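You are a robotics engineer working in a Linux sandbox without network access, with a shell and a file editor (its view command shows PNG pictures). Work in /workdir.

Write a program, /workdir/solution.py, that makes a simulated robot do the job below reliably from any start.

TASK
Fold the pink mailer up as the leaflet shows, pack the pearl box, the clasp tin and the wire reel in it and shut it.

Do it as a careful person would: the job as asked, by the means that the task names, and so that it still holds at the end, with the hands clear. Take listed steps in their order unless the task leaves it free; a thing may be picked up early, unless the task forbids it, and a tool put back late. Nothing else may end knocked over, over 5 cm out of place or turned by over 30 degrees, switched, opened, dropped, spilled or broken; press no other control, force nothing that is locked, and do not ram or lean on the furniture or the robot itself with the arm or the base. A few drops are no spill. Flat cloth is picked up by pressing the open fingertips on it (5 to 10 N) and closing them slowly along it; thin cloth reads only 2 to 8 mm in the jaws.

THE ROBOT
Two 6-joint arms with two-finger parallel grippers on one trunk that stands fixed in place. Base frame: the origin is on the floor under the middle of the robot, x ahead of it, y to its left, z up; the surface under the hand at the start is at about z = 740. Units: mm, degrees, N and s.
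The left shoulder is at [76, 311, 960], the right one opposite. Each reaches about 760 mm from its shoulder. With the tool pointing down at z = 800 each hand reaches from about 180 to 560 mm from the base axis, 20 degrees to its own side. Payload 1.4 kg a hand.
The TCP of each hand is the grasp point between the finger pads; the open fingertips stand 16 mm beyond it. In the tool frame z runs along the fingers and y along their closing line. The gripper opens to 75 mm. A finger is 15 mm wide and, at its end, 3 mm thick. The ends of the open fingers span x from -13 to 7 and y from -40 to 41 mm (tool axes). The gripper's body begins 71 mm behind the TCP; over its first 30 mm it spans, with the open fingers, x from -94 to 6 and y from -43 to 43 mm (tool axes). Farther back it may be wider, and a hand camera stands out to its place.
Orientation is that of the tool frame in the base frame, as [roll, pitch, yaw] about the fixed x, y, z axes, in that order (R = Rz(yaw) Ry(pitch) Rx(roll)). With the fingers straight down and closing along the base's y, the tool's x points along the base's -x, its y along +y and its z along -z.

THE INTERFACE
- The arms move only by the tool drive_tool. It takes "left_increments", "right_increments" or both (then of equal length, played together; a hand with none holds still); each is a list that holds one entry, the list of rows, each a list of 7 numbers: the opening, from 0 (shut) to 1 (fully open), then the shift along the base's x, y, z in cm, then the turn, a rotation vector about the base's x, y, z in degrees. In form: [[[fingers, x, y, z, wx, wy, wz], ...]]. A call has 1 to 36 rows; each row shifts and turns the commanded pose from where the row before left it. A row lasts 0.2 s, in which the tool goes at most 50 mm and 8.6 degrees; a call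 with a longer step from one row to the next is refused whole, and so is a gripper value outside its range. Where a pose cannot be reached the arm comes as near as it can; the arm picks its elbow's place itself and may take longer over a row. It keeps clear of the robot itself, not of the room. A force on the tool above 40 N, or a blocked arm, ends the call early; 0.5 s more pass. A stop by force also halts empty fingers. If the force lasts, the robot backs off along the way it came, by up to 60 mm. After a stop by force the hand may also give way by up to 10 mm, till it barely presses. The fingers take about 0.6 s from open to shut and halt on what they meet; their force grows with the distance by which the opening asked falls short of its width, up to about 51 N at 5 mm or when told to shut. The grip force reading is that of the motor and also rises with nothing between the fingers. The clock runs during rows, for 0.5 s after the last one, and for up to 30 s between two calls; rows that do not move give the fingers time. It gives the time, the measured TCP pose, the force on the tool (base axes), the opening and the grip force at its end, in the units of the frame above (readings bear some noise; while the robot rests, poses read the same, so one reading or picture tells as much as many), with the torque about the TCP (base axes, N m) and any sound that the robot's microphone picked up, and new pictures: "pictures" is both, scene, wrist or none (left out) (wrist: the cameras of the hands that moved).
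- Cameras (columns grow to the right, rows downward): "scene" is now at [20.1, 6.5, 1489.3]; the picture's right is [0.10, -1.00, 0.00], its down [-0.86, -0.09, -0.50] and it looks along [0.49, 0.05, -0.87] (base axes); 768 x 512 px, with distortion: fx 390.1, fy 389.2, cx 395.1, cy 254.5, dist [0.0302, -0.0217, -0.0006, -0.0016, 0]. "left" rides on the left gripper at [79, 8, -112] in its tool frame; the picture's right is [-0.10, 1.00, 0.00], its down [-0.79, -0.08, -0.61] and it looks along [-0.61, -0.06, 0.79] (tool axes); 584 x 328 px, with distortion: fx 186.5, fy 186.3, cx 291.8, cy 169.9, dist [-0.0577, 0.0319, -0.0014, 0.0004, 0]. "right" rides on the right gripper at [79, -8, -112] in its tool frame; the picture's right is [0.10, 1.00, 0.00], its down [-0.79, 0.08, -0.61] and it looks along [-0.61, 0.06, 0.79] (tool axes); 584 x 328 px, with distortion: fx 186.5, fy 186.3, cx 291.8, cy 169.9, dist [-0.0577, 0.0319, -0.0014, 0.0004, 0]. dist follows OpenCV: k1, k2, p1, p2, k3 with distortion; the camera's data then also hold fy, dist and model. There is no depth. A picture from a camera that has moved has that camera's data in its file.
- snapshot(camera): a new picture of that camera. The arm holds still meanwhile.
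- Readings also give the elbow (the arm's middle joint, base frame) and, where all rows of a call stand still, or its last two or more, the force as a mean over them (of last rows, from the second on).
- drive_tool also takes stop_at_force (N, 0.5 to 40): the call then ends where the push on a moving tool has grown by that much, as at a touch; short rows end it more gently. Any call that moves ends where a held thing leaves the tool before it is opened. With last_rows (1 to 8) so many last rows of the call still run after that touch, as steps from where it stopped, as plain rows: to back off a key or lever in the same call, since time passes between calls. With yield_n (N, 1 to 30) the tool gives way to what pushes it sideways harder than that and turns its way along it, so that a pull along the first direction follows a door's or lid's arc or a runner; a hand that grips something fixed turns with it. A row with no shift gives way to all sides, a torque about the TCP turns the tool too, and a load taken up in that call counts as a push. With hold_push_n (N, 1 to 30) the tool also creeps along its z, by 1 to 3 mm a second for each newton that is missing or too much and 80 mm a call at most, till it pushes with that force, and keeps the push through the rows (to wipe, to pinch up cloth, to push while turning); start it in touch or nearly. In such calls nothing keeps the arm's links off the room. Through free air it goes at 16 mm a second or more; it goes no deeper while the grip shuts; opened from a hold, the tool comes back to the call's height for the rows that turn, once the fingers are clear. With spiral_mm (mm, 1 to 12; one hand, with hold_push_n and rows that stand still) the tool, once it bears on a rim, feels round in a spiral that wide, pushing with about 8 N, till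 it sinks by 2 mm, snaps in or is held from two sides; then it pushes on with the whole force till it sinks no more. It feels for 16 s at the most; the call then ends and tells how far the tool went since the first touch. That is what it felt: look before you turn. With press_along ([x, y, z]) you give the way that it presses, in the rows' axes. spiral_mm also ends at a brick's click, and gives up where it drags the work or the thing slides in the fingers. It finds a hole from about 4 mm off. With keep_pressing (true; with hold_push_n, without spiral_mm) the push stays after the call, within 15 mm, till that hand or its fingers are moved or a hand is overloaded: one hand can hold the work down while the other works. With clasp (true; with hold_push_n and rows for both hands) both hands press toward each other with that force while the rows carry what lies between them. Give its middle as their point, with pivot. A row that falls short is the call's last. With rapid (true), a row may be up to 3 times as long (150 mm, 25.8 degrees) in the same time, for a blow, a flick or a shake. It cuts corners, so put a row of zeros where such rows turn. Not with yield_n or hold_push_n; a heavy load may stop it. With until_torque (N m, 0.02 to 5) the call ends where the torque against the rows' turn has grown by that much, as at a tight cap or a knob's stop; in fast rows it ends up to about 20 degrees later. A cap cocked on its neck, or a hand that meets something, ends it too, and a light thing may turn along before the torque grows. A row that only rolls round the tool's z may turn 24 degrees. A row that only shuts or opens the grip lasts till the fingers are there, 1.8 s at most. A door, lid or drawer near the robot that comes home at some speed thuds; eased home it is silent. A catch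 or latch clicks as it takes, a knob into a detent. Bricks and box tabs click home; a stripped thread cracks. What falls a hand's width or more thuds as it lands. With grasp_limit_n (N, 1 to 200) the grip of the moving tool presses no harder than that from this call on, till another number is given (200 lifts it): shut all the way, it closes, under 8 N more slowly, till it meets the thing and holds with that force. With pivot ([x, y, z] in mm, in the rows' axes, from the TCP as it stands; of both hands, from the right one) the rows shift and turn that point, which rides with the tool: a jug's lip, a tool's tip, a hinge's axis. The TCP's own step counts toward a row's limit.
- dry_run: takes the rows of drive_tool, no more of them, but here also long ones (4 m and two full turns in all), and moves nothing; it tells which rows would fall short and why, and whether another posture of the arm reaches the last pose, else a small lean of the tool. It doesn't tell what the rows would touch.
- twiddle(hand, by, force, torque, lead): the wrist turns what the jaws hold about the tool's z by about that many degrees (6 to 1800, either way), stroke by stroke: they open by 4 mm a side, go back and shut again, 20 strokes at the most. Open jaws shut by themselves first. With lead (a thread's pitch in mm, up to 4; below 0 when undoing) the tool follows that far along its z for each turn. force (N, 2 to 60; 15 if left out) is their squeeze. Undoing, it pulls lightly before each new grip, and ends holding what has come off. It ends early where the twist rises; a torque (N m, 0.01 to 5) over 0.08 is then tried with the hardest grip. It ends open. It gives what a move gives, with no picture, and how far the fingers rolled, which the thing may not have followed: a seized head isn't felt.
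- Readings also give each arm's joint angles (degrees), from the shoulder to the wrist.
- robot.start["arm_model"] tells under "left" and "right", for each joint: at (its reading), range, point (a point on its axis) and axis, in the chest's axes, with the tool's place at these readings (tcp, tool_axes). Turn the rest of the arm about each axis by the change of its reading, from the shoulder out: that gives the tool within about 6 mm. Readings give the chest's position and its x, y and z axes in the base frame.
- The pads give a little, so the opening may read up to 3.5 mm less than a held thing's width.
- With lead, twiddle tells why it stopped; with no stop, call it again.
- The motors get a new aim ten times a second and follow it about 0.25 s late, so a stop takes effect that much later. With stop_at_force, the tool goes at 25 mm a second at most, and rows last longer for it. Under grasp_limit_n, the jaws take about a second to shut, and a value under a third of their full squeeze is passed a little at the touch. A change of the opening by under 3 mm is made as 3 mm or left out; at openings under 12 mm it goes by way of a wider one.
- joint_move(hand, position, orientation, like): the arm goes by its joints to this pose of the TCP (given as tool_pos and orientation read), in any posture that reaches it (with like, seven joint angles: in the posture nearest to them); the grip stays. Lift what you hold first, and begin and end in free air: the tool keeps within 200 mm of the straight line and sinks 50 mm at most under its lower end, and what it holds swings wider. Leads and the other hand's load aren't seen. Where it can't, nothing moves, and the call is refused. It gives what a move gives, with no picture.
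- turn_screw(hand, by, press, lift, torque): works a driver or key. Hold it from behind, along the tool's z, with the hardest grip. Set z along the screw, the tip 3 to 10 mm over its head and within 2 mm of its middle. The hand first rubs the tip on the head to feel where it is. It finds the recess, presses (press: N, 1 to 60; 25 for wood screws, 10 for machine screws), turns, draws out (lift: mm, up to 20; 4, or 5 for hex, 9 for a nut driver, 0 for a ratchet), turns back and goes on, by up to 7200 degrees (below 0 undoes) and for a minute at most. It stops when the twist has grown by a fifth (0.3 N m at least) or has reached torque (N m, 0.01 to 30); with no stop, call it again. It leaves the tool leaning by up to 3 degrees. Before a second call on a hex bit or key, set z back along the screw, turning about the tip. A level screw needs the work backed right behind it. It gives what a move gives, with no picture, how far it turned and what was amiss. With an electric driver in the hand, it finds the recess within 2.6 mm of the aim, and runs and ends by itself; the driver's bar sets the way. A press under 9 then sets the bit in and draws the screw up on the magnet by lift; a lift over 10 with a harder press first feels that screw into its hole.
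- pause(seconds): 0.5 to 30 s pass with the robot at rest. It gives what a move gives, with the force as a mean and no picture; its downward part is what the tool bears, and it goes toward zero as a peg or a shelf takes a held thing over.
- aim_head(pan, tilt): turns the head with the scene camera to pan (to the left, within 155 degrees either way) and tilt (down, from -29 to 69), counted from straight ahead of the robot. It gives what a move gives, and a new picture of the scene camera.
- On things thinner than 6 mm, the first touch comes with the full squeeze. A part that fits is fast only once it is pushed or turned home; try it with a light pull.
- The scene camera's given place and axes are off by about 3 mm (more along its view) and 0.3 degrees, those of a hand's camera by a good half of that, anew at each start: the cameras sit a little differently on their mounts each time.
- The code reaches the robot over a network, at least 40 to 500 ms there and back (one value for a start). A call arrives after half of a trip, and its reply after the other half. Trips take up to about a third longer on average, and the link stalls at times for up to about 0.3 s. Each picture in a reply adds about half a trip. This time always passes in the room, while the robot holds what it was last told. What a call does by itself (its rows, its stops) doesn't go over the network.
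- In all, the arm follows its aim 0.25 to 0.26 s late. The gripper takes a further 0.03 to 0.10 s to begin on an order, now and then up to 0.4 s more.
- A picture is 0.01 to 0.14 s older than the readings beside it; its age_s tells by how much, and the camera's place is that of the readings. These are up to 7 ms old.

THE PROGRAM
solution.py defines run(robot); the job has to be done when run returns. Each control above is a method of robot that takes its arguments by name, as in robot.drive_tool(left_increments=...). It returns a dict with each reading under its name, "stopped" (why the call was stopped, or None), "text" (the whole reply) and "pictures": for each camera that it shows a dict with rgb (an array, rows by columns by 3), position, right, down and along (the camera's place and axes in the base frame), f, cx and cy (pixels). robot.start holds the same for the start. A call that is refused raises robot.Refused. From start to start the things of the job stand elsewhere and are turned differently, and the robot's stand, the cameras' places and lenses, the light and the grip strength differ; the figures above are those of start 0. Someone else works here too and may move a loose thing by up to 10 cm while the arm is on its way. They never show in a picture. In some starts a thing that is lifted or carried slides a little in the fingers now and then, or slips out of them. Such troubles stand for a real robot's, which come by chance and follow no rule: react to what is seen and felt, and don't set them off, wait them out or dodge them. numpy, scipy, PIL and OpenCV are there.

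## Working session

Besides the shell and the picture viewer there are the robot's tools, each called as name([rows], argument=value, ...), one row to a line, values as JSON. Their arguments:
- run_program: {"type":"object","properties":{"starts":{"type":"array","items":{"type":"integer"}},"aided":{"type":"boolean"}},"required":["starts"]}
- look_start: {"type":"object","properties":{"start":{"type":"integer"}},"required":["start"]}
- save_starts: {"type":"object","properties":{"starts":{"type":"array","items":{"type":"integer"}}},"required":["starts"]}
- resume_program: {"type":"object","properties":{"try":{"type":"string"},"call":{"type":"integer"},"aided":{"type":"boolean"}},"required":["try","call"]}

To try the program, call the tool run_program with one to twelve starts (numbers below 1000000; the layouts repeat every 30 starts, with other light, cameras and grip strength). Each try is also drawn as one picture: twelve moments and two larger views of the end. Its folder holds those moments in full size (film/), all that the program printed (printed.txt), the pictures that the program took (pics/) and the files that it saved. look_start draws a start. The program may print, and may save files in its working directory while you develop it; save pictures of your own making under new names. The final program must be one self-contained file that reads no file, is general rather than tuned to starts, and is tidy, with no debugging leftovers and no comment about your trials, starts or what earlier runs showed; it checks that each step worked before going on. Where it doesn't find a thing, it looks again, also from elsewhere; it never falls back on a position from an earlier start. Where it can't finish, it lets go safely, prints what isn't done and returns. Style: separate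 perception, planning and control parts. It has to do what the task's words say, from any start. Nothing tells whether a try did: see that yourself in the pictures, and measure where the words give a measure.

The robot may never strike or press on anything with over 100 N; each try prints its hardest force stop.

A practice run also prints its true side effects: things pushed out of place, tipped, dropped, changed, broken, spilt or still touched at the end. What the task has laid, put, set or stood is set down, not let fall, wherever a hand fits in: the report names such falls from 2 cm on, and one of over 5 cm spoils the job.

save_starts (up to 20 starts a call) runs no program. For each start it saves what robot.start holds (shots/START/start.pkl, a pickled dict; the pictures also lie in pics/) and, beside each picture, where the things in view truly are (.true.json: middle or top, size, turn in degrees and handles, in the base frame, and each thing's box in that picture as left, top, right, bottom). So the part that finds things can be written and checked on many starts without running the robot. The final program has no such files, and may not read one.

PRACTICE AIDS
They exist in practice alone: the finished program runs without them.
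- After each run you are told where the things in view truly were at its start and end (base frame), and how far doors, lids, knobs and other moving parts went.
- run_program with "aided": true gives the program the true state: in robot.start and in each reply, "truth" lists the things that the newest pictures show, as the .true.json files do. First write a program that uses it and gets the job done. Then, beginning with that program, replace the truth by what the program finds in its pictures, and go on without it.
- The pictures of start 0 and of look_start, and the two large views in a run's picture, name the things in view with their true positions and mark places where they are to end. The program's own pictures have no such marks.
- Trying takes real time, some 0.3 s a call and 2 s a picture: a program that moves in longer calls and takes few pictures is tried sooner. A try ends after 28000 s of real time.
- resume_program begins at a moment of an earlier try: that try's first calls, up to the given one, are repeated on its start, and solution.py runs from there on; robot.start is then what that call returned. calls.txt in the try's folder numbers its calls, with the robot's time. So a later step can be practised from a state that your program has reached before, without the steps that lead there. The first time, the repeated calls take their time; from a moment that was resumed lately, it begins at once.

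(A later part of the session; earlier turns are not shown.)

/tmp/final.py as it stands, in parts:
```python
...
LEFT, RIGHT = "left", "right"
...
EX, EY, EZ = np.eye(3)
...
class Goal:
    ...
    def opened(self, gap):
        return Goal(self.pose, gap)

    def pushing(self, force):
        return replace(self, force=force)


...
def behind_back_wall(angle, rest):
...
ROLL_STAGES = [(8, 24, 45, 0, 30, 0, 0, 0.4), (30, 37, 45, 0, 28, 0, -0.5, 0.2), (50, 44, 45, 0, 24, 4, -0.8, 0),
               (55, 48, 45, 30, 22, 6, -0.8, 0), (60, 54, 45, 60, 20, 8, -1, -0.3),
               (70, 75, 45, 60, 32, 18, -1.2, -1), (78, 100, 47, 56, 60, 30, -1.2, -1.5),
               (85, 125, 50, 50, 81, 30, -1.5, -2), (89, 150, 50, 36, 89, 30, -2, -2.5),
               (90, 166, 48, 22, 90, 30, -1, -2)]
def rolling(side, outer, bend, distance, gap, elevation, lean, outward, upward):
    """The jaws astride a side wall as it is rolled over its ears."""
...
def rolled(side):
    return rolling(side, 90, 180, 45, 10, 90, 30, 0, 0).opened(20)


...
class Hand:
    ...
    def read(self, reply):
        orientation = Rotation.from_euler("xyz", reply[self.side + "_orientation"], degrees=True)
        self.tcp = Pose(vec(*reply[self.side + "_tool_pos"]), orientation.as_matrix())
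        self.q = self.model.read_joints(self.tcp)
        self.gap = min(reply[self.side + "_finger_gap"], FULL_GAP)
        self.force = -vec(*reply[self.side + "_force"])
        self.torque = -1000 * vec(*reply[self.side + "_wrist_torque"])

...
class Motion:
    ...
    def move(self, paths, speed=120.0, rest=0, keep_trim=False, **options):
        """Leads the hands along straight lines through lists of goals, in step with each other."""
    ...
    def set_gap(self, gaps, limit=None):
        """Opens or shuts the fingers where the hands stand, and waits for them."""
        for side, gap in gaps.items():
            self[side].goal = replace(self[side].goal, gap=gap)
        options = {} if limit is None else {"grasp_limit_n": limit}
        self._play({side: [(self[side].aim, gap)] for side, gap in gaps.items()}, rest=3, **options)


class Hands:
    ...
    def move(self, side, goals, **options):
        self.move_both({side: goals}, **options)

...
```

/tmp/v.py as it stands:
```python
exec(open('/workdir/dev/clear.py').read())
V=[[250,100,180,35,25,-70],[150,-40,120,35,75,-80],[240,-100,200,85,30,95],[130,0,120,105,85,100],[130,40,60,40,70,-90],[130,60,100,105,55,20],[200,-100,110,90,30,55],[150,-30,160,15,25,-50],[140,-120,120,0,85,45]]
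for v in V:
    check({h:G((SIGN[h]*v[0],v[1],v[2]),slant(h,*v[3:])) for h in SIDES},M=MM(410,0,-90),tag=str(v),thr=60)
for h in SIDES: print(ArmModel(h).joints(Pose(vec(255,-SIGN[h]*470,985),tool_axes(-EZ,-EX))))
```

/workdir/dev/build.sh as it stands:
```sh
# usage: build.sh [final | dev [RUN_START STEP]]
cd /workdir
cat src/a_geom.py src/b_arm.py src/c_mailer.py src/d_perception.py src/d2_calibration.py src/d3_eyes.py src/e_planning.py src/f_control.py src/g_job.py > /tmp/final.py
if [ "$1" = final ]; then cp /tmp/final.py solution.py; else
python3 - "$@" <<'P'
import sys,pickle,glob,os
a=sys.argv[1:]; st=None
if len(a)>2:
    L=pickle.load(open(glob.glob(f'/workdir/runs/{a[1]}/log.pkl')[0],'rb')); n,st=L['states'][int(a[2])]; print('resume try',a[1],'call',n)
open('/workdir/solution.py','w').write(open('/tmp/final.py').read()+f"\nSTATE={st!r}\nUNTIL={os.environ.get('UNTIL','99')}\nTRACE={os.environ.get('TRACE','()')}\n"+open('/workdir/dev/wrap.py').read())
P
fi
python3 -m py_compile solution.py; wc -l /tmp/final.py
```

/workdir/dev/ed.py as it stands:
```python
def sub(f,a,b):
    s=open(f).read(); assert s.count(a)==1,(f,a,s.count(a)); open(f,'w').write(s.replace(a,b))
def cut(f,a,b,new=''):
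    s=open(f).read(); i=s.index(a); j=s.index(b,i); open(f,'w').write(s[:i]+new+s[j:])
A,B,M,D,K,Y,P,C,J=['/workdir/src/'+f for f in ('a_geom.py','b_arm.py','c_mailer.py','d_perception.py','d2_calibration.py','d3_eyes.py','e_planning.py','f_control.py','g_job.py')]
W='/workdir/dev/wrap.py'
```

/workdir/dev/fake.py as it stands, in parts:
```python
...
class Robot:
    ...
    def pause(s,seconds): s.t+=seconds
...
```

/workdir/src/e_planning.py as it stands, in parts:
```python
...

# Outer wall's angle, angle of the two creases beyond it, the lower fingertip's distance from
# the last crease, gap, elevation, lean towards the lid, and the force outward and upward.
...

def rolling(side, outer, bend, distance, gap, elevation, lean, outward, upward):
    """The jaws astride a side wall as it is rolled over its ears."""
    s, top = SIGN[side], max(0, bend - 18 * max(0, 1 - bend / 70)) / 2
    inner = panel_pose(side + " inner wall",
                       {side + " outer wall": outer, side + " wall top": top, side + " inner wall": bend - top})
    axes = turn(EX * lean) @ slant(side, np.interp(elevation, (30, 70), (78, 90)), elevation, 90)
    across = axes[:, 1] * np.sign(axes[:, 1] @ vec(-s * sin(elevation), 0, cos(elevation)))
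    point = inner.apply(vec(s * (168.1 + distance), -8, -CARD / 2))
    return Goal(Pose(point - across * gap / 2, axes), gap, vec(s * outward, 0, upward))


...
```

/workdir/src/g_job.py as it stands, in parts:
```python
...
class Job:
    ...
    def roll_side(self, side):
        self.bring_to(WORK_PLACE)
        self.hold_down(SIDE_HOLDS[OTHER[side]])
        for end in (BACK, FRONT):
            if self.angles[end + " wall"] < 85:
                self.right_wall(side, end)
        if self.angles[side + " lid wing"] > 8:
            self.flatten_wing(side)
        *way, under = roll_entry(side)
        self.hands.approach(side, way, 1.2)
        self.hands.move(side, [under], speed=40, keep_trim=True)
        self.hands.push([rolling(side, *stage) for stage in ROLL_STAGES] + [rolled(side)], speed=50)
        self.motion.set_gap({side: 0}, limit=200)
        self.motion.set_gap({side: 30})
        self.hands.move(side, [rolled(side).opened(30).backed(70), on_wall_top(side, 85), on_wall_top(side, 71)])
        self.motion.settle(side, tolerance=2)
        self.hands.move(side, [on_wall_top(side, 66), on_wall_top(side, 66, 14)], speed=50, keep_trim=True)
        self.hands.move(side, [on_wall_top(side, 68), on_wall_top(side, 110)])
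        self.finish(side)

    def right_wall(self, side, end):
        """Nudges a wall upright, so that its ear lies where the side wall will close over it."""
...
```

```bash
cd /workdir && for r in 050 052 053 054 055 056 058; do echo == $r; grep -n -B2 -A1 "pinch\|click" runs/${r}_start8/printed.txt | cut -c1-260 | head -16; done
```

```text
== 050
29-262 (90, 180): r [77.1  3.9 53.4] e[-17.7  11.9  23.9] r[2.7 4.1 1.7] F[  1.8   1.7 -10.8] g33.9 
30-      438 -5 -86 0 BW71 FW72 LBE90 LFE90 LIW16? RBE110 RFE111 RIW100 RLW22 ROW96 RWT17
31:264 pinch: r [82.6  4.4 53.2] e[-12.2  12.4  23.7] r[3.  3.  1.2] F[-0.2  1.9 -9.6] g28.6 
32-      438 -5 -86 0 BW70 FW71 LBE90 LFE90 LIW16? RBE93 RFE93 RIW115 RLW22 ROW91 RWT18
== 052
23-270 (90, 180): r [85.4  3.7 50.2] e[-9.4 11.7 20.7] r[3.5 1.5 0.1] F[ 0.1  2.1 -7.1] g27.9 
24-      438 -4 -86 0 BW68 FW88 LBE90 LFE90 LIW16? RBE90 RFE90 RIW108 RLW57 ROW90 RWT27
25:272 pinch: r [85.7  3.6 49.9] e[-9.1 11.6 20.4] r[3.4 1.5 0. ] F[-1.   2.7 -7.5] g27.5 
26-      438 -4 -86 0 BW68 FW88 LBE90 LFE90 LIW16? RBE90 RFE90 RIW109 RLW57 ROW90 RWT26
--
31-283 hold: r [ 55.8 -10.5   3.9] e[-2.2 -1.5  0.9] r[-0.3  1.   0.7] F[ -0.5   3.2 -16.8] g0.0 
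32-      437 -5 -87 0 BW68 FW88 LBE90 LFE90 LIW16? RBE84 RFE90 RIW81 RLW56 ROW30 RWT31
33:302 pinch: l [-85.    2.9  48.5] e[ 9.8 10.9 19. ] r[ 2.6 -1.8  0.1] F[ 0.7  1.7 -9.6] g28.4 
34-      437 -6 -87 0 BW69 FW88 LBE90 LFE90 LIW109 LOW90 LWT27 RBE84 RFE90 RIW81 RLW56? ROW32 RWT31
== 053
23-272 (90, 180): l [-90.6   0.8  38.7] e[4.2 8.8 9.2] r[ 2.3 -0.5  0.5] F[-0.5 -0.1 -2.3] g17.4 
24-      438 -5 -86 0 BW85 FW88 LBE90 LFE90 LIW73 LOW90 LWT90 RBE90 RFE90 RIW18? RLW21?
25:274 pinch: l [-90.6   0.8  38.7] e[4.2 8.8 9.2] r[ 2.2 -0.5  0.5] F[-0.  -0.5 -2.9] g17.4 
26-      438 -5 -86 0 BW85 FW88 LBE90 LFE90 LIW74 LOW90 LWT90 RBE90 RFE90 RIW18? RLW21?
== 054
17-270 centred: l [-89.6  -1.   26.2] e[5.2 7.  6.7] r[ 1.5 -1.   0.6] F[-2.1 -0.4  0.1] g22.4 
18-      438 -5 -86 0 BW85 FW88 LBE89 LFE89 LIW67 LOW89 LWT95 RBE90 RFE90 RIW18? RLW21?
19:272 pinch 15: l [-89.1  -1.5  26. ] e[5.7 6.5 6.5] r[ 1.6 -0.9  0.5] F[-0.6 -0.7 -0.4] g21.8 
20-      438 -5 -86 0 BW85 FW88 LBE89 LFE89 LIW69 LOW89 LWT93 RBE90 RFE90 RIW18? RLW21?
21:274 pinch 25: l [-89.   -1.8  26.3] e[5.8 6.2 6.8] r[ 1.3 -1.5  0.5] F[ 1.   0.3 -0.7] g19.4 
22-      438 -5 -86 0 BW85 FW88 LBE90 LFE90 LIW79 LOW90 LWT86 RBE90 RFE90 RIW18? RLW21?
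23:276 pinch 35: l [-89.2  -1.8  26.4] e[5.6 6.2 6.9] r[ 1.3 -1.5  0.5] F[ 1.1 -0.1 -1.8] g18.0 
24-      438 -5 -86 0 BW85 FW88 LBE90 LFE90 LIW86 LOW90 LWT80 RBE90 RFE90 RIW18? RLW21?
25:278 pinch 60: l [-93.8  -2.   26.6] e[1.  6.  7.1] r[ 1.4 -0.4  0.3] F[-0.8 -1.4 -0.6] g8.6 
26-      438 -5 -86 0 BW85 FW87 LBE90 LFE90 LIW109 LOW90 LWT71 RBE90 RFE90 RIW18? RLW21?
== 055
1-281 out: l [-93.7 -42.4  81. ] e[1.1 0.6 0.9] r[ 0.2 -0.2  0. ] F[-1.1 -1.3 -0.1] g30.6 
2-      438 -5 -86 0 BW85 FW87 LBE90 LFE90 LIW103 LOW90 LWT77 RBE90 RFE90 RIW18? RLW21?
3:   ! 287 heard: click, click
4-288 press 5: l [-93.8  -5.3  67.4] e[ 0.2 -0.3  1.4] r[-0.2 -0.2  0.1] F[ 1.3  1.5 -6.3] g0.0 
== 056
5-319 166: r [82.4 -5.5 21.2] e[-6.9  2.5  2.1] r[0.5 1.1 0.5] F[ 0.1 -0.2 -1.7] g32.1 
6-      438 -4 -86 0 BW88 FW88 LBE90 LFE90 LIW98 LOW90 LWT81 RBE90 RFE90 RIW57 RLW-3? ROW90 RWT99
7:322 pinch: r [94.3 -4.3 22.6] e[-0.5  3.7  3.1] r[ 0.7  0.2 -0.1] F[ 2.1 -2.7 -0.2] g8.4 
8-      439 -4 -86 0 BW88 FW88 LBE90 LFE90 LIW98 LOW90 LWT81 RBE90 RFE90 RIW110 RLW-3? ROW90 RWT70
== 058
1:   ! 335 heard: click, click
2-337 off: r [ 95.   -4.2 110.5] e[1.  0.8 0.5] r[ 0.3 -0.  -0.1] F[-0.8  3.3  0.5] g0.0 
```

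View /workdir/pics/t.png

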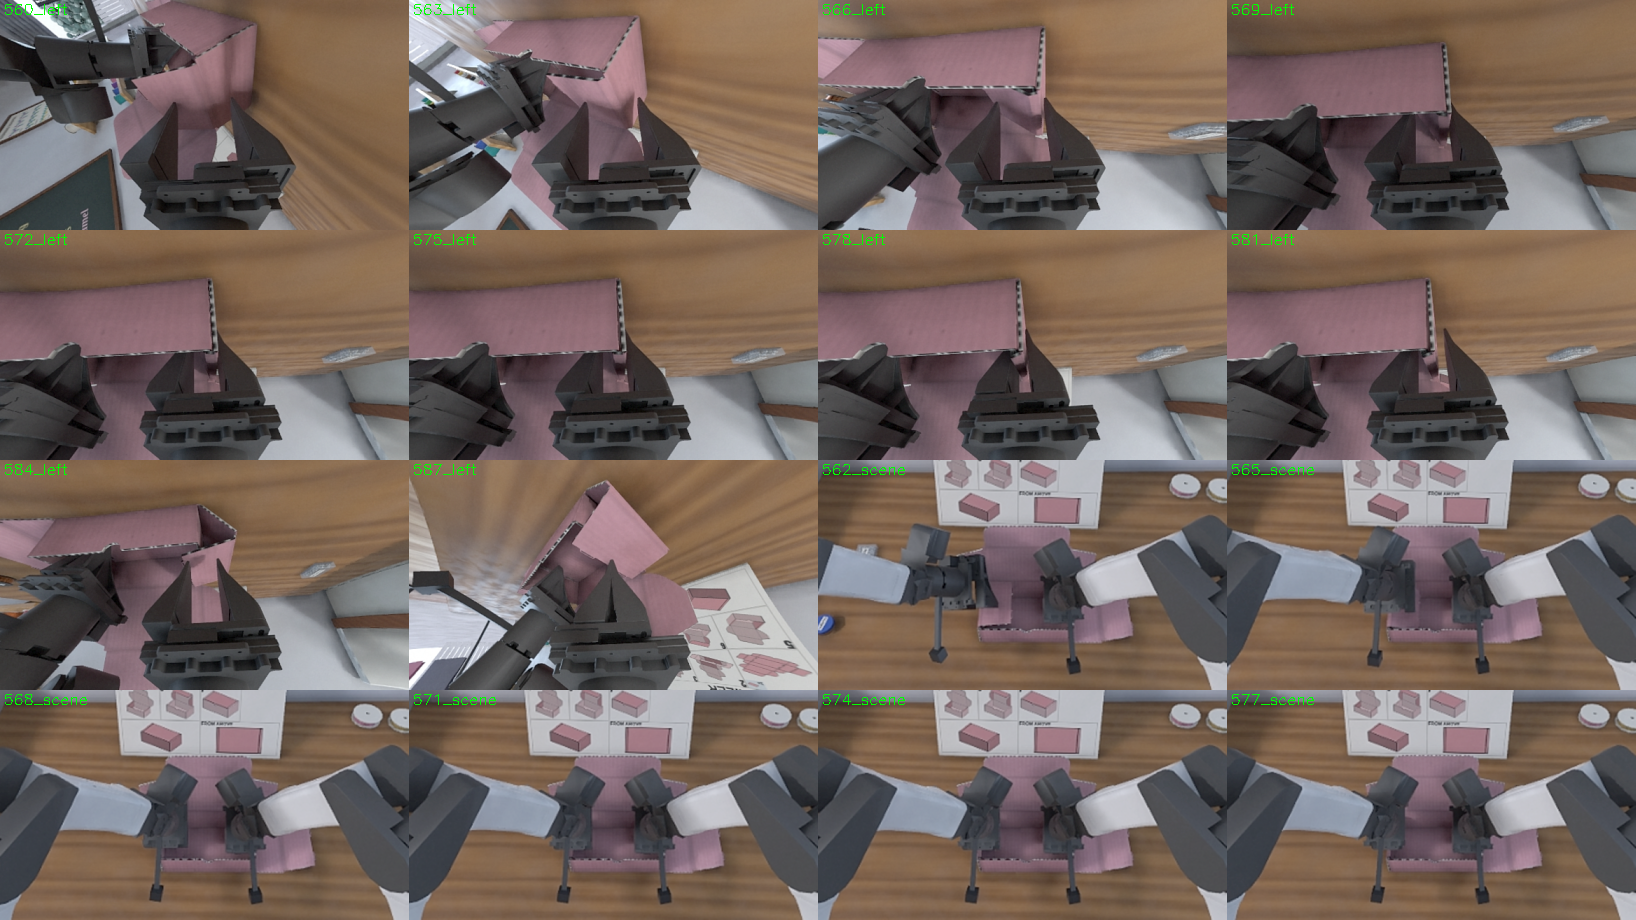

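```bash
cd /workdir && python3 dev/v.py 095_start8 425 450 l FW,BW,LOW,LWT,LIW,LFE,LBE; python3 - <<'P'
exec(open('/tmp/final.py').read())
np.set_printoptions(precision=0, suppress=True, linewidth=200)
for st in ROLL_STAGES:
    g=rolling(LEFT,*st); y=g.pose.R[:,1]; print(st[:5],g.pose.p,'f1',g.pose.p+y*g.gap/2,'f2',g.pose.p-y*g.gap/2,'z',np.round(g.pose.R[:,2]*100))
P
```

```text
425 right_wal l[-71 -60 44] e[-1 -2 -2] F[0 0 1] g0
426 right_wal l[-89 -77 108] e[1 2 3] F[-1 0 1] g0
427 roll_side l[-255 -8 70] e[0 0 0] F[0 0 0] g0
428 roll_side l[-243 -7 5] e[2 1 -3] F[0 1 -1] g0
429 roll_side l[-245 -9 6] e[0 -1 -2] F[-1 0 0] g0
430 roll_side l[-244 -9 9] e[1 -1 1] F[0 1 1] g0
431 roll_side l[-245 -7 9] e[0 1 1] F[-1 0 0] g0
432 roll_side l[-219 -8 6] e[-2 0 -2] F[0 2 -1] g0
433 roll_side l[-141 -9 100] e[-1 -1 -1] F[-1 1 -1] g0
434 roll_side l[-104 -3 61] e[-7 0 -8] F[4 -1 0] g60
435 roll_side l[-75 0 41] e[9 8 17] F[3 2 -8] g46
436 roll_side l[-89 2 38] e[6 10 19] F[-1 -3 -5] g46
437 roll_side l[-94 1 37] e[1 9 17] F[1 0 -9] g43
438 roll_side l[-98 2 47] e[-3 10 28] F[3 1 -9] g38
439 roll_side l[-92 37 83] e[2 42 12] F[0 -2 3] g34
440 roll_side l[-96 38 52] e[-2 43 -14] F[-2 -5 1] g34
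441 roll_side l[-86 35 109] e[8 40 -1] F[-3 -5 7] g34
442 finish l[-183 -28 208] e[21 20 18] F[-12 -6 0] g37
443 finish l[-192 -35 204] e[12 13 14] F[-10 -10 -1] g40
444 finish l[-196 -33 199] e[8 15 9] F[-11 -8 -2] g41
445 finish l[-213 -37 189] e[-17 -3 -9] F[-4 -5 -4] g37
446 finish l[-222 -66 175] e[-26 -33 -24] F[1 -3 -1] g2
447 lock_side l[-222 -65 175] e[-1 0 -1] F[1 -2 -1] g16
448 lock_side l[-269 -77 260] e[-2 -1 -4] F[-1 1 1] g16
449 lock_side l[-208 -49 185] e[-4 -1 -5] F[-2 3 2] g0
450 lock_side l[-202 -48 191] e[2 0 1] F[0 1 1] g0
(8, 24, 45, 0, 30) [-206.   -8.   35.] f1 [-206.   -8.   35.] f2 [-206.   -8.   35.] z [ 85.  18. -50.]
(30, 37, 45, 0, 28) [-177.   -8.   79.] f1 [-177.   -8.   79.] f2 [-177.   -8.   79.] z [ 86.  18. -47.]
(50, 44, 45, 0, 24) [-140.   -8.  101.] f1 [-140.   -8.  101.] f2 [-140.   -8.  101.] z [ 89.  22. -39.]
(55, 48, 45, 30, 22) [-133.   -8.   90.] f1 [-138.   -7.   76.] f2 [-127.   -8.  104.] z [ 91.  23. -35.]
(60, 54, 45, 60, 20) [-123.   -6.   76.] f1 [-133.   -4.   48.] f2 [-113.   -8.  105.] z [ 92.  24. -31.]
(70, 75, 45, 60, 32) [-97.  -3.  69.] f1 [-113.    2.   44.] f2 [-82.  -8.  94.] z [ 83.  32. -45.]
(78, 100, 47, 56, 60) [-84.  -2.  59.] f1 [-109.    4.   46.] f2 [-60.  -8.  72.] z [ 50.  46. -74.]
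(85, 125, 50, 50, 81) [-79.  -6.  41.] f1 [-103.   -4.   37.] f2 [-54.  -8.  44.] z [ 16.  49. -86.]
(89, 150, 50, 36, 89) [-84.  -8.  24.] f1 [-102.   -8.   24.] f2 [-66.  -8.  24.] z [  2.  50. -87.]
(90, 166, 48, 22, 90) [-89.  -8.  19.] f1 [-100.   -8.   19.] f2 [-78.  -8.  19.] z [  0.  50. -87.]
```

```bash
cd /workdir && python3 - <<'P'
exec(open('dev/ed.py').read())
cut(P,"# Outer wall's angle, angle of","def rolling(",'''# Outer wall's angle, angle of the two creases beyond it, the inner fingertip's distance from
# the last crease, gap, elevation, lean towards the lid, and the force outward and upward.
ROLL_STAGES = np.array([
    (8, 24, 45, 0, 30, 0, 0, 0.4), (30, 37, 43, 0, 28, 0, -0.5, 0.2), (50, 44, 38, 0, 24, 4, -0.8, 0),
    (53, 46, 36, 15, 23, 5, -0.8, 0), (55, 48, 36, 30, 22, 6, -0.8, 0), (58, 51, 36, 45, 21, 7, -0.9, 0),
    (60, 54, 37, 58, 20, 8, -1, -0.3), (70, 75, 39, 58, 32, 18, -1.2, -1), (78, 100, 42, 54, 60, 30, -1.2, -1.5),
    (85, 125, 44, 48, 81, 30, -1.5, -2), (88, 138, 46, 42, 86, 30, -1.8, -2.3), (89, 150, 48, 35, 89, 30, -2, -2.5),
    (90, 166, 48, 22, 90, 30, -1, -2)])


''')
sub(J,'''        self.motion.set_gap({side: 0}, limit=200)
        self.motion.set_gap({side: 30})
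''','''        self.motion.set_gap({side: 0}, limit=200)
        self.motion.set_gap({side: 0}, limit=8)
        self.robot.pause(seconds=1)
        shut = rolled(side).opened(0)
        for press in (6, 12, 18):
            self.hands.move(side, [shut.pushing(-press * EZ)], speed=50, keep_trim=True, rest=3)
        self.hands.move(side, [shut], speed=50, keep_trim=True)
        self.motion.set_gap({side: 30}, limit=200)
''')
P
TRACE='(7,)' UNTIL=7 sh dev/build.sh dev 095_start0 7
```

```text
resume try 095_start0 call 367
2154 /tmp/final.py
```

resume_program(try="095_start0", call=367, aided=true)

```text
start 0: the program ran to its end; ended at 914 s after 147 calls; force stops 0; side effects: none; picture: runs/098_start0/film.png
truly, at the start (base frame, mm): pink mailer middle [439.0, -56.0, 741.0], turned -143.0 degrees; pearl box middle [451.0, 373.0, 748.0], turned -125.0 degrees; pink mailer inside top [441.0, -59.0, 743.0], turned -143.0 degrees; clasp tin middle [552.0, 259.0, 748.0], turned -92.0 degrees; wire reel middle [483.0, -372.0, 748.0], turned -82.0 degrees; pink mailer right outer wall middle [335.0, -135.0, 741.0], turned to -0.0 degrees (shut 90.0, open 0.0); pink mailer right front ear middle [291.0, -60.0, 741.0], turned to -0.0 degrees (shut 90.0, open 0.0); pink mailer right wall top middle [308.0, -156.0, 741.0], turned to -0.0 degrees (shut 90.0, open 0.0); pink mailer right inner wall middle [281.0, -177.0, 741.0], turned to -0.0 degrees (shut 90.0, open 0.0); pink mailer right back ear middle [396.0, -198.0, 741.0], turned to 0.0 degrees (shut 90.0, open 0.0); pink mailer front wall middle [385.0, 13.0, 741.0], turned to 0.0 degrees (shut 90.0, open 0.0); pink mailer back wall middle [492.0, -126.0, 741.0], turned to -0.0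 degrees (shut 90.0, open 0.0); pink mailer right lid wing middle [457.0, -262.0, 741.0], turned to 0.0 degrees (shut 90.0, open 0.0); pink mailer lid middle [545.0, -195.0, 741.0], turned to -0.0 degrees (shut 90.0, open 0.0); pink mailer left front ear middle [481.0, 86.0, 741.0], turned to -0.0 degrees (shut 90.0, open 0.0); pink mailer left outer wall middle [542.0, 23.0, 741.0], turned to -0.0 degrees (shut 90.0, open 0.0)
truly, at the end (base frame, mm): pink mailer middle [444.0, -2.0, 741.0], turned -91.0 degrees; pearl box middle [442.0, 434.0, 748.0], turned -160.0 degrees; pink mailer inside top [448.0, -2.0, 743.0], turned -91.0 degrees; clasp tin middle [560.0, 416.0, 748.0], turned -73.0 degrees; wire reel middle [474.0, -438.0, 748.0], turned -91.0 degrees; pink mailer left wall top middle [445.0, 138.0, 793.0], turned to 41.5 degrees (shut 90.0, open 0.0); pink mailer left inner wall middle [445.0, 109.0, 808.0], turned to 65.5 degrees (shut 90.0, open 0.0); pink mailer right lid wing middle [516.0, -113.0, 859.0], turned to -1.4 degrees (shut 90.0, open 0.0); pink mailer left lid wing middle [518.0, 107.0, 859.0], turned to 1.4 degrees (shut 90.0, open 0.0); pink mailer right inner wall middle [441.0, -199.0, 752.0], turned to 20.0 degrees (shut 90.0, open 0.0); pink mailer left front ear middle [410.0, 95.0, 774.0], turned to 86.4 degrees (shut 90.0, open 0.0); pink mailer right front ear middle [408.0, -97.0, 774.0], turned to 89.5 degrees (shut 90.0, open 0.0); pink mailer left outer wall middle [445.0, 117.0, 765.0], turned to 49.1 degrees (shut 90.0, open 0.0); pink mailer right wall top middle [441.0, -167.0, 742.0], turned to 0.1 degrees (shut 90.0, open 0.0); pink mailer right back ear middle [479.0, -98.0, 775.0], turned to 88.1 degrees (shut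 90.0, open 0.0); pink mailer left back ear middle [481.0, 93.0, 775.0], turned to 89.9 degrees (shut 90.0, open 0.0)
truly, parts that move: pink mailer right outer wall turns from 90 (shut) to 0 (open) degrees: -0 at the start, -0 to -0 on the way, 0 at the end; pink mailer right front ear turns from 90 (shut) to 0 (open) degrees: -0 at the start, -0 to 89.6 on the way, 89.5 at the end; pink mailer right wall top turns from 90 (shut) to 0 (open) degrees: -0 at the start, -0 to 0.1 on the way, 0.1 at the end; pink mailer right inner wall turns from 90 (shut) to 0 (open) degrees: -0 at the start, -0 to 20 on the way, 20 at the end; pink mailer right back ear turns from 90 (shut) to 0 (open) degrees: 0 at the start, 0 to 88.2 on the way, 88.1 at the end; pink mailer front wall turns from 90 (shut) to 0 (open) degrees: 0 at the start, 0 to 92.4 on the way, 84.2 at the end; pink mailer back wall turns from 90 (shut) to 0 (open) degrees: -0 at the start, -0 to 92.4 on the way, 81.1 at the end; pink mailer right lid wing turns from 90 (shut) to 0 (open) degrees: 0 at the start, -1.5 to 0 on the way, -1.4 at the end
 redo 514 left side wall does not lock LOW 51/49 LWT 24/42 LIW 84/66 BW 82/81 FW 84/84 lid 1/1 LLW 2/1
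FAILED step 7 514 Failure('the left side wall does not lock')
calls 514 t 912 cpu 5
```

```bash
cd /workdir && python3 dev/v.py 098 415 500 l FW,BW,LOW,LWT,LIW | grep roll_side | sed 's/=> \[[^]]*\] -[0-9]* t0//'
```

```text
427 roll_side l[-256 -9 66] e[-1 -1 -4] F[-2 2 -2] g0  BW81 FW85 LIW18 LOW0? LWT0
429 roll_side l[-246 -7 5] e[-1 1 -3] F[0 2 -2] g0  BW81 FW85 LIW18 LOW0 LWT0
431 roll_side l[-245 -10 6] e[0 -2 -2] F[-1 1 0] g0  BW81 FW85 LIW18 LOW0 LWT0
433 roll_side l[-245 -9 5] e[0 -1 -3] F[0 -1 0] g0  BW81 FW85 LIW18 LOW0 LWT0
435 roll_side l[-245 -8 8] e[0 0 0] F[1 -1 1] g0  BW81 FW85 LIW18 LOW0 LWT0
437 roll_side l[-217 -8 8] e[0 0 0] F[3 -1 0] g0  BW81 FW85 LIW18 LOW0 LWT0
439 roll_side l[-209 -8 32] e[-3 0 -3] F[1 -2 3] g0  BW81 FW85 LIW22 LOW6 LWT3
441 roll_side l[-180 -8 70] e[-4 0 -7] F[3 -3 3] g0  BW81 FW85 LIW32 LOW25 LWT9
443 roll_side l[-143 -8 91] e[-3 0 -4] F[3 -2 1] g0  BW81 FW85 LIW31 LOW51 LWT8
445 roll_side l[-139 -6 86] e[-3 2 -1] F[2 0 -1] g15  BW81 FW85 LIW30 LOW55 LWT8
447 roll_side l[-138 -6 79] e[-3 1 -2] F[1 0 -1] g30  BW81 FW85 LIW29 LOW59 LWT7
449 roll_side l[-131 -6 74] e[-1 1 -1] F[1 1 0] g45  BW81 FW85 LIW29 LOW65 LWT7
451 roll_side l[-128 -6 67] e[-2 0 -3] F[2 0 -1] g58  BW81 FW85 LIW28 LOW68 LWT7
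453 roll_side l[-103 -4 65] e[-1 -1 -2] F[1 2 -2] g58  BW81 FW85 LIW26 LOW90 LWT6
455 roll_side l[-86 0 62] e[3 3 3] F[2 1 -2] g54  BW81 FW84 LIW36 LOW92 LWT50
457 roll_side l[-73 -1 48] e[10 5 4] F[2 1 -1] g48  BW81 FW84 LIW47 LOW90 LWT69
459 roll_side l[-76 -2 37] e[6 6 3] F[3 2 -3] g40  BW81 FW84 LIW63 LOW90 LWT74
461 roll_side l[-79 -3 27] e[5 5 1] F[2 1 0] g34  BW82 FW84 LIW74 LOW90 LWT76
463 roll_side l[-85 -2 21] e[5 6 2] F[2 1 -4] g25  BW82 FW84 LIW88 LOW89 LWT75
465 roll_side l[-90 -1 20] e[5 7 0] F[-2 0 1] g20  BW82 FW84 LIW94 LOW89 LWT75
467 roll_side l[-95 -2 19] e[0 6 0] F[0 0 -1] g9  BW82 FW84 LIW111 LOW90 LWT69
469 roll_side l[-95 -2 19] e[0 6 0] F[-1 0 0] g9  BW82 FW84 LIW111 LOW90 LWT69
471 roll_side l[-95 -2 19] e[0 6 0] F[0 0 -1] g9
472 roll_side l[-93 -1 19] e[1 7 0] F[-1 -1 -5] g9  BW82 FW84 LIW111 LOW90 LWT69
474 roll_side l[-93 -2 19] e[2 6 -1] F[-1 -2 -11] g9  BW82 FW84 LIW111 LOW90 LWT69
476 roll_side l[-93 -3 17] e[2 5 -2] F[-2 -1 -13] g9  BW82 FW84 LIW110 LOW90 LWT70
478 roll_side l[-94 -1 19] e[0 7 -1] F[-2 -2 0] g9  BW82 FW84 LIW110 LOW90 LWT70
480 roll_side l[-94 -1 19] e[1 7 -1] F[-2 -2 0] g30  BW82 FW84 LIW103 LOW89 LWT66
482 roll_side l[-98 -41 76] e[-3 2 -4] F[-2 -3 1] g30  BW81 FW84 LIW67 LOW58 LWT43
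484 roll_side l[-95 -4 81] e[-1 1 -4] F[1 2 0] g0  BW81 FW84 LIW66 LOW51 LWT42
486 roll_side l[-95 -4 69] e[-1 1 -2] F[1 1 -2] g0  BW81 FW84 LIW73 LOW49 LWT46
488 roll_side l[-94 -5 70] e[0 0 -1] F[0 -1 -2] g0  BW81 FW84 LIW73 LOW48 LWT46
490 roll_side l[-94 -5 69] e[0 0 3] F[1 2 -5] g0  BW81 FW84 LIW73 LOW49 LWT46
492 roll_side l[-93 -4 68] e[1 1 2] F[3 3 -17] g0  BW82 FW84 LIW73 LOW49 LWT46
494 roll_side l[-95 -3 69] e[-1 2 1] F[1 1 0] g0  BW82 FW84 LIW73 LOW49 LWT46
496 roll_side l[-95 -5 107] e[-1 0 -3] F[1 0 1] g0  BW81 FW84 LIW66 LOW49 LWT42
```

```bash
cd /workdir && TRACE='(7,)' UNTIL=7 sh dev/build.sh dev 095_start8 7
```

```text
resume try 095_start8 call 406
2154 /tmp/final.py
```

resume_program(try="095_start8", call=406, aided=true)

```text
start 8: the program ran to its end; ended at 1011 s after 145 calls; force stops 0; side effects: none; picture: runs/099_start8/film.png
truly, at the start (base frame, mm): pink mailer middle [394.0, -21.0, 741.0], turned -88.0 degrees; pearl box middle [666.0, 266.0, 748.0], turned 91.0 degrees; pink mailer inside top [398.0, -21.0, 743.0], turned -88.0 degrees; clasp tin middle [423.0, 296.0, 748.0], turned 148.0 degrees; wire reel middle [491.0, -398.0, 748.0], turned 29.0 degrees; pink mailer right wall top middle [400.0, -186.0, 741.0], turned to 0.0 degrees (shut 90.0, open 0.0); pink mailer right outer wall middle [399.0, -151.0, 741.0], turned to -0.0 degrees (shut 90.0, open 0.0); pink mailer right front ear middle [312.0, -144.0, 741.0], turned to -0.0 degrees (shut 90.0, open 0.0); pink mailer right inner wall middle [402.0, -220.0, 741.0], turned to 0.0 degrees (shut 90.0, open 0.0); pink mailer left front ear middle [303.0, 95.0, 741.0], turned to -0.0 degrees (shut 90.0, open 0.0); pink mailer left outer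 wall middle [389.0, 109.0, 741.0], turned to -0.0 degrees (shut 90.0, open 0.0); pink mailer left wall top middle [387.0, 144.0, 741.0], turned to 0.0 degrees (shut 90.0, open 0.0); pink mailer right back ear middle [485.0, -138.0, 741.0], turned to 0.0 degrees (shut 90.0, open 0.0); pink mailer left inner wall middle [386.0, 178.0, 741.0], turned to 0.0 degrees (shut 90.0, open 0.0); pink mailer front wall middle [306.0, -25.0, 741.0], turned to 0.0 degrees (shut 90.0, open 0.0); pink mailer left back ear middle [476.0, 102.0, 741.0], turned to 0.0 degrees (shut 90.0, open 0.0)
truly, at the end (base frame, mm): pink mailer middle [441.0, -5.0, 741.0], turned -91.0 degrees; pink mailer inside top [445.0, -5.0, 743.0], turned -91.0 degrees; clasp tin middle [423.0, 437.0, 748.0], turned 170.0 degrees; wire reel middle [527.0, -415.0, 748.0], turned 23.0 degrees; pink mailer right lid wing middle [504.0, -116.0, 860.0], turned to -4.1 degrees (shut 90.0, open 0.0); pink mailer left lid wing middle [504.0, 105.0, 860.0], turned to 1.3 degrees (shut 90.0, open 0.0); pink mailer left wall top middle [442.0, 90.0, 805.0], turned to 80.7 degrees (shut 90.0, open 0.0); pink mailer right inner wall middle [440.0, -202.0, 751.0], turned to 18.0 degrees (shut 90.0, open 0.0); pink mailer right front ear middle [408.0, -100.0, 772.0], turned to 89.1 degrees (shut 90.0, open 0.0); pink mailer right wall top middle [440.0, -170.0, 742.0], turned to 0.1 degrees (shut 90.0, open 0.0); pink mailer left outer wall middle [442.0, 94.0, 773.0], turned to 89.6 degrees (shut 90.0, open 0.0); pink mailer left inner wall middle [442.0, 87.0, 775.0], turned to 98.5 degrees (shut 90.0, open 0.0); pink mailer right back ear middle [473.0, -100.0, 773.0], turned to 90.4 degrees (shut 90.0, open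 0.0); pink mailer right outer wall middle [440.0, -135.0, 742.0], turned to 0.0 degrees (shut 90.0, open 0.0); pink mailer tuck flap middle [509.0, -5.0, 942.0], turned to -0.9 degrees (shut 90.0, open 0.0); pink mailer lid middle [504.0, -5.0, 859.0], turned to -1.4 degrees (shut 90.0, open 0.0)
truly, parts that move: pink mailer right wall top turns from 90 (shut) to 0 (open) degrees: 0 at the start, 0 to 0.1 on the way, 0.1 at the end; pink mailer right outer wall turns from 90 (shut) to 0 (open) degrees: -0 at the start, -0 to -0 on the way, 0 at the end; pink mailer right front ear turns from 90 (shut) to 0 (open) degrees: -0 at the start, -0 to 89.2 on the way, 89.1 at the end; pink mailer right inner wall turns from 90 (shut) to 0 (open) degrees: 0 at the start, 0 to 18.1 on the way, 18 at the end; pink mailer left front ear turns from 90 (shut) to 0 (open) degrees: -0 at the start, -0 to 90.6 on the way, 89.5 at the end; pink mailer left outer wall turns from 90 (shut) to 0 (open) degrees: -0 at the start, -0 to 90.4 on the way, 89.6 at the end; pink mailer left wall top turns from 90 (shut) to 0 (open) degrees: 0 at the start, 0 to 98.3 on the way, 80.7 at the end; pink mailer right back ear turns from 90 (shut) to 0 (open) degrees: 0 at the start, 0 to 90.6 on the way, 90.4 at the end
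 ! 511 roll_side heard: click, click
DONE calls 551 t 1009 cpu 5
```

```bash
cd /workdir && python3 dev/v.py 099 470 600 l FW,BW,LOW,LWT,LIW | grep roll_side | sed 's/=> \[[^]]*\] -[0-9]* t0//' | tail -26
```

```text
484 roll_side l[-131 -11 75] e[-1 -4 -1] F[0 1 0] g45  BW86 FW87 LIW30 LOW64 LWT7
486 roll_side l[-127 -8 68] e[-1 -2 -2] F[1 0 -3] g58  BW86 FW87 LIW30 LOW68 LWT7
488 roll_side l[-101 -7 66] e[0 -3 0] F[2 -2 2] g58  BW86 FW87 LIW27 LOW90 LWT6
490 roll_side l[-88 -3 62] e[1 -1 3] F[2 0 -1] g54  BW86 FW87 LIW38 LOW90 LWT47
492 roll_side l[-74 -4 48] e[9 2 4] F[2 1 -1] g48  BW86 FW87 LIW38 LOW90 LWT76
494 roll_side l[-76 -5 37] e[6 2 3] F[4 2 -3] g42  BW86 FW87 LIW38 LOW90 LWT93
496 roll_side l[-80 -5 29] e[4 3 3] F[2 0 -3] g34  BW86 FW87 LIW48 LOW90 LWT98
498 roll_side l[-85 -4 22] e[4 4 3] F[1 0 -4] g25  BW86 FW87 LIW62 LOW90 LWT98
500 roll_side l[-88 -3 22] e[7 5 3] F[0 1 -1] g24  BW86 FW87 LIW67 LOW89 LWT95
502 roll_side l[-94 -4 24] e[1 4 5] F[-1 -1 0] g9  BW86 FW87 LIW110 LOW90 LWT70
504 roll_side l[-94 -4 24] e[1 4 5] F[0 0 -1] g9  BW86 FW87 LIW110 LOW90 LWT70
506 roll_side l[-94 -4 24] e[1 4 5] F[0 0 0] g9
507 roll_side l[-94 -3 25] e[1 5 5] F[-2 -2 -5] g9  BW86 FW87 LIW110 LOW90 LWT70
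509 roll_side l[-92 -4 24] e[2 4 4] F[-1 -1 -10] g9  BW86 FW87 LIW106 LOW90 LWT75
511 roll_side l[-92 -5 22] e[3 3 3] F[-1 -3 -15] g9  BW86 FW87 LIW100 LOW90 LWT81
513 roll_side l[-93 -4 22] e[1 4 3] F[0 0 1] g9  BW87 FW87 LIW100 LOW90 LWT81
515 roll_side l[-94 -4 22] e[1 4 3] F[0 1 0] g30  BW88 FW88 LIW99 LOW90 LWT81
517 roll_side l[-95 -45 80] e[-1 -2 0] F[0 -1 2] g30  BW88 FW88 LIW99 LOW90 LWT81
519 roll_side l[-94 -7 84] e[0 -2 -1] F[2 4 0] g0  BW88 FW88 LIW99 LOW90 LWT81
521 roll_side l[-95 -7 70] e[-1 -2 -1] F[-1 1 -1] g0  BW88 FW88 LIW98 LOW90 LWT81
523 roll_side l[-95 -7 68] e[-1 -2 -3] F[1 1 0] g0  BW88 FW88 LIW98 LOW90 LWT81
525 roll_side l[-95 -6 69] e[-1 -1 -2] F[0 1 1] g0  BW88 FW88 LIW98 LOW90 LWT81
527 roll_side l[-94 -4 68] e[0 1 2] F[0 1 -1] g0  BW88 FW88 LIW98 LOW90 LWT81
529 roll_side l[-94 -3 68] e[0 2 2] F[1 2 -16] g0  BW88 FW88 LIW98 LOW90 LWT81
531 roll_side l[-95 -4 68] e[-1 1 0] F[1 2 -1] g0  BW88 FW88 LIW98 LOW90 LWT81
533 roll_side l[-94 -6 107] e[0 -1 -3] F[-1 -2 1] g0  BW88 FW88 LIW98 LOW90 LWT81
```

```bash
cd /workdir && for r in 095_start0 095_start8 095_start3; do python3 dev/v.py $r 150 290 r BW,lid | grep "tip_back" | tail -9; grep fold_back runs/$r/verbose.txt; done; python3 - <<'P'
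exec(open('/tmp/final.py').read())
np.set_printoptions(precision=1, suppress=True, linewidth=200)
for a in (90,120,135,150,160):
    g=behind_back_wall(a,52); print(a,g.pose.p,g.force,g.pose.R[:,2])
P
```

```text
192 tip_back_ r[200 -48 189] e[1 0 -1] F[0 -3 -2] g0
197 tip_back_ r[164 95 48] e[-1 1 -1] F[1 4 -1] g0
198 tip_back_ r[72 104 35] e[2 5 0] F[0 -5 2] g0
199 tip_back_ r[71 102 34] e[1 2 0] F[-1 -2 0] g0
200 tip_back_ r[70 98 34] e[0 -1 -1] F[-1 0 0] g0
201 tip_back_ r[70 32 32] e[0 20 0] F[-1 -3 -9] g0
202 tip_back_ r[70 31 32] e[0 19 -1] F[0 -4 -9] g0
203 tip_back_ r[70 31 32] e[0 19 -1] F[0 -7 -8] g0
204 tip_back_ r[168 74 67] e[-2 -1 0] F[1 5 0] g0
173 fold_back_wall [412. -85.] -125 d[-2.  2.] 0 t0 BW 55/56 lid 2/0 RLW 6/3
211 fold_back_wall [437.   0.] -90 d[-5.  2.] 1 t0 BW 79/81 lid 1/-1 LBE -4/-1? RBE 1/1 RLW -0/-2
215 tip_back_ r[72 101 34] e[2 2 -1] F[0 2 -1] g0
216 tip_back_ r[71 102 35] e[1 3 0] F[-2 -4 0] g0
217 tip_back_ r[71 100 36] e[1 1 0] F[-2 -2 1] g0
218 tip_back_ r[68 20 38] e[-2 8 6] F[-1 -6 -8] g0
219 tip_back_ r[68 19 36] e[-2 7 3] F[-2 -2 -10] g0
220 tip_back_ r[68 19 35] e[-2 7 3] F[1 -9 -10] g0
221 tip_back_ r[68 18 34] e[-2 6 2] F[0 -8 -11] g0
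222 tip_back_ r[68 17 34] e[-2 5 1] F[1 -7 -10] g0
223 tip_back_ r[167 75 64] e[-3 1 -4] F[2 6 -1] g0
186 fold_back_wall [408. -83.] -129 d[-2.  1.] 0 t0 BW 56/56 lid 1/0 RLW 6/3
230 fold_back_wall [441.   3.] -88 d[-3.  0.] 1 t0 BW 85/85 lid -0/0 LBE -13/-11 RBE -7/-8 RLW -3/-4
224 tip_back_ r[75 103 32] e[5 3 -3] F[-1 -3 0] g0
225 tip_back_ r[71 101 33] e[1 2 -2] F[-2 -1 0] g0
226 tip_back_ r[71 100 34] e[1 1 -1] F[-3 -6 3] g0
227 tip_back_ r[68 23 36] e[-2 11 3] F[1 -7 -8] g0
228 tip_back_ r[68 22 35] e[-2 10 2] F[2 -11 -10] g0
229 tip_back_ r[68 22 34] e[-2 10 2] F[1 -10 -9] g0
230 tip_back_ r[68 21 33] e[-2 9 1] F[1 -6 -9] g0
231 tip_back_ r[68 21 33] e[-2 9 0] F[2 -8 -9] g0
232 tip_back_ r[170 76 66] e[0 1 -1] F[1 3 0] g0
199 fold_back_wall [405. -75.] -123 d[1. 0.] 0 t0 BW 55/56 lid 2/1 RLW 3/3
239 fold_back_wall [440.   3.] -88 d[ 1. -0.] -0 t0 BW 85/84 lid -1/-0 LBE -10/-10 RBE -5/-7? RLW -3/-4
90 [70.  61.  55.5] [ 0.  -3.5 -0.5] [-0.9 -0.1 -0.4]
120 [70.  33.4 50.5] [ 0.  -4.2 -3.3] [-0.8 -0.2 -0.5]
135 [70.  21.5 42.9] [ 0.  -3.5 -4.7] [-0.8 -0.2 -0.6]
150 [70.  12.  32.4] [ 0.  -3.7 -9.1] [-0.7 -0.2 -0.7]
160 [70.   7.3 24.2] [  0.   -2.8 -13.3] [-0.7 -0.2 -0.7]
```

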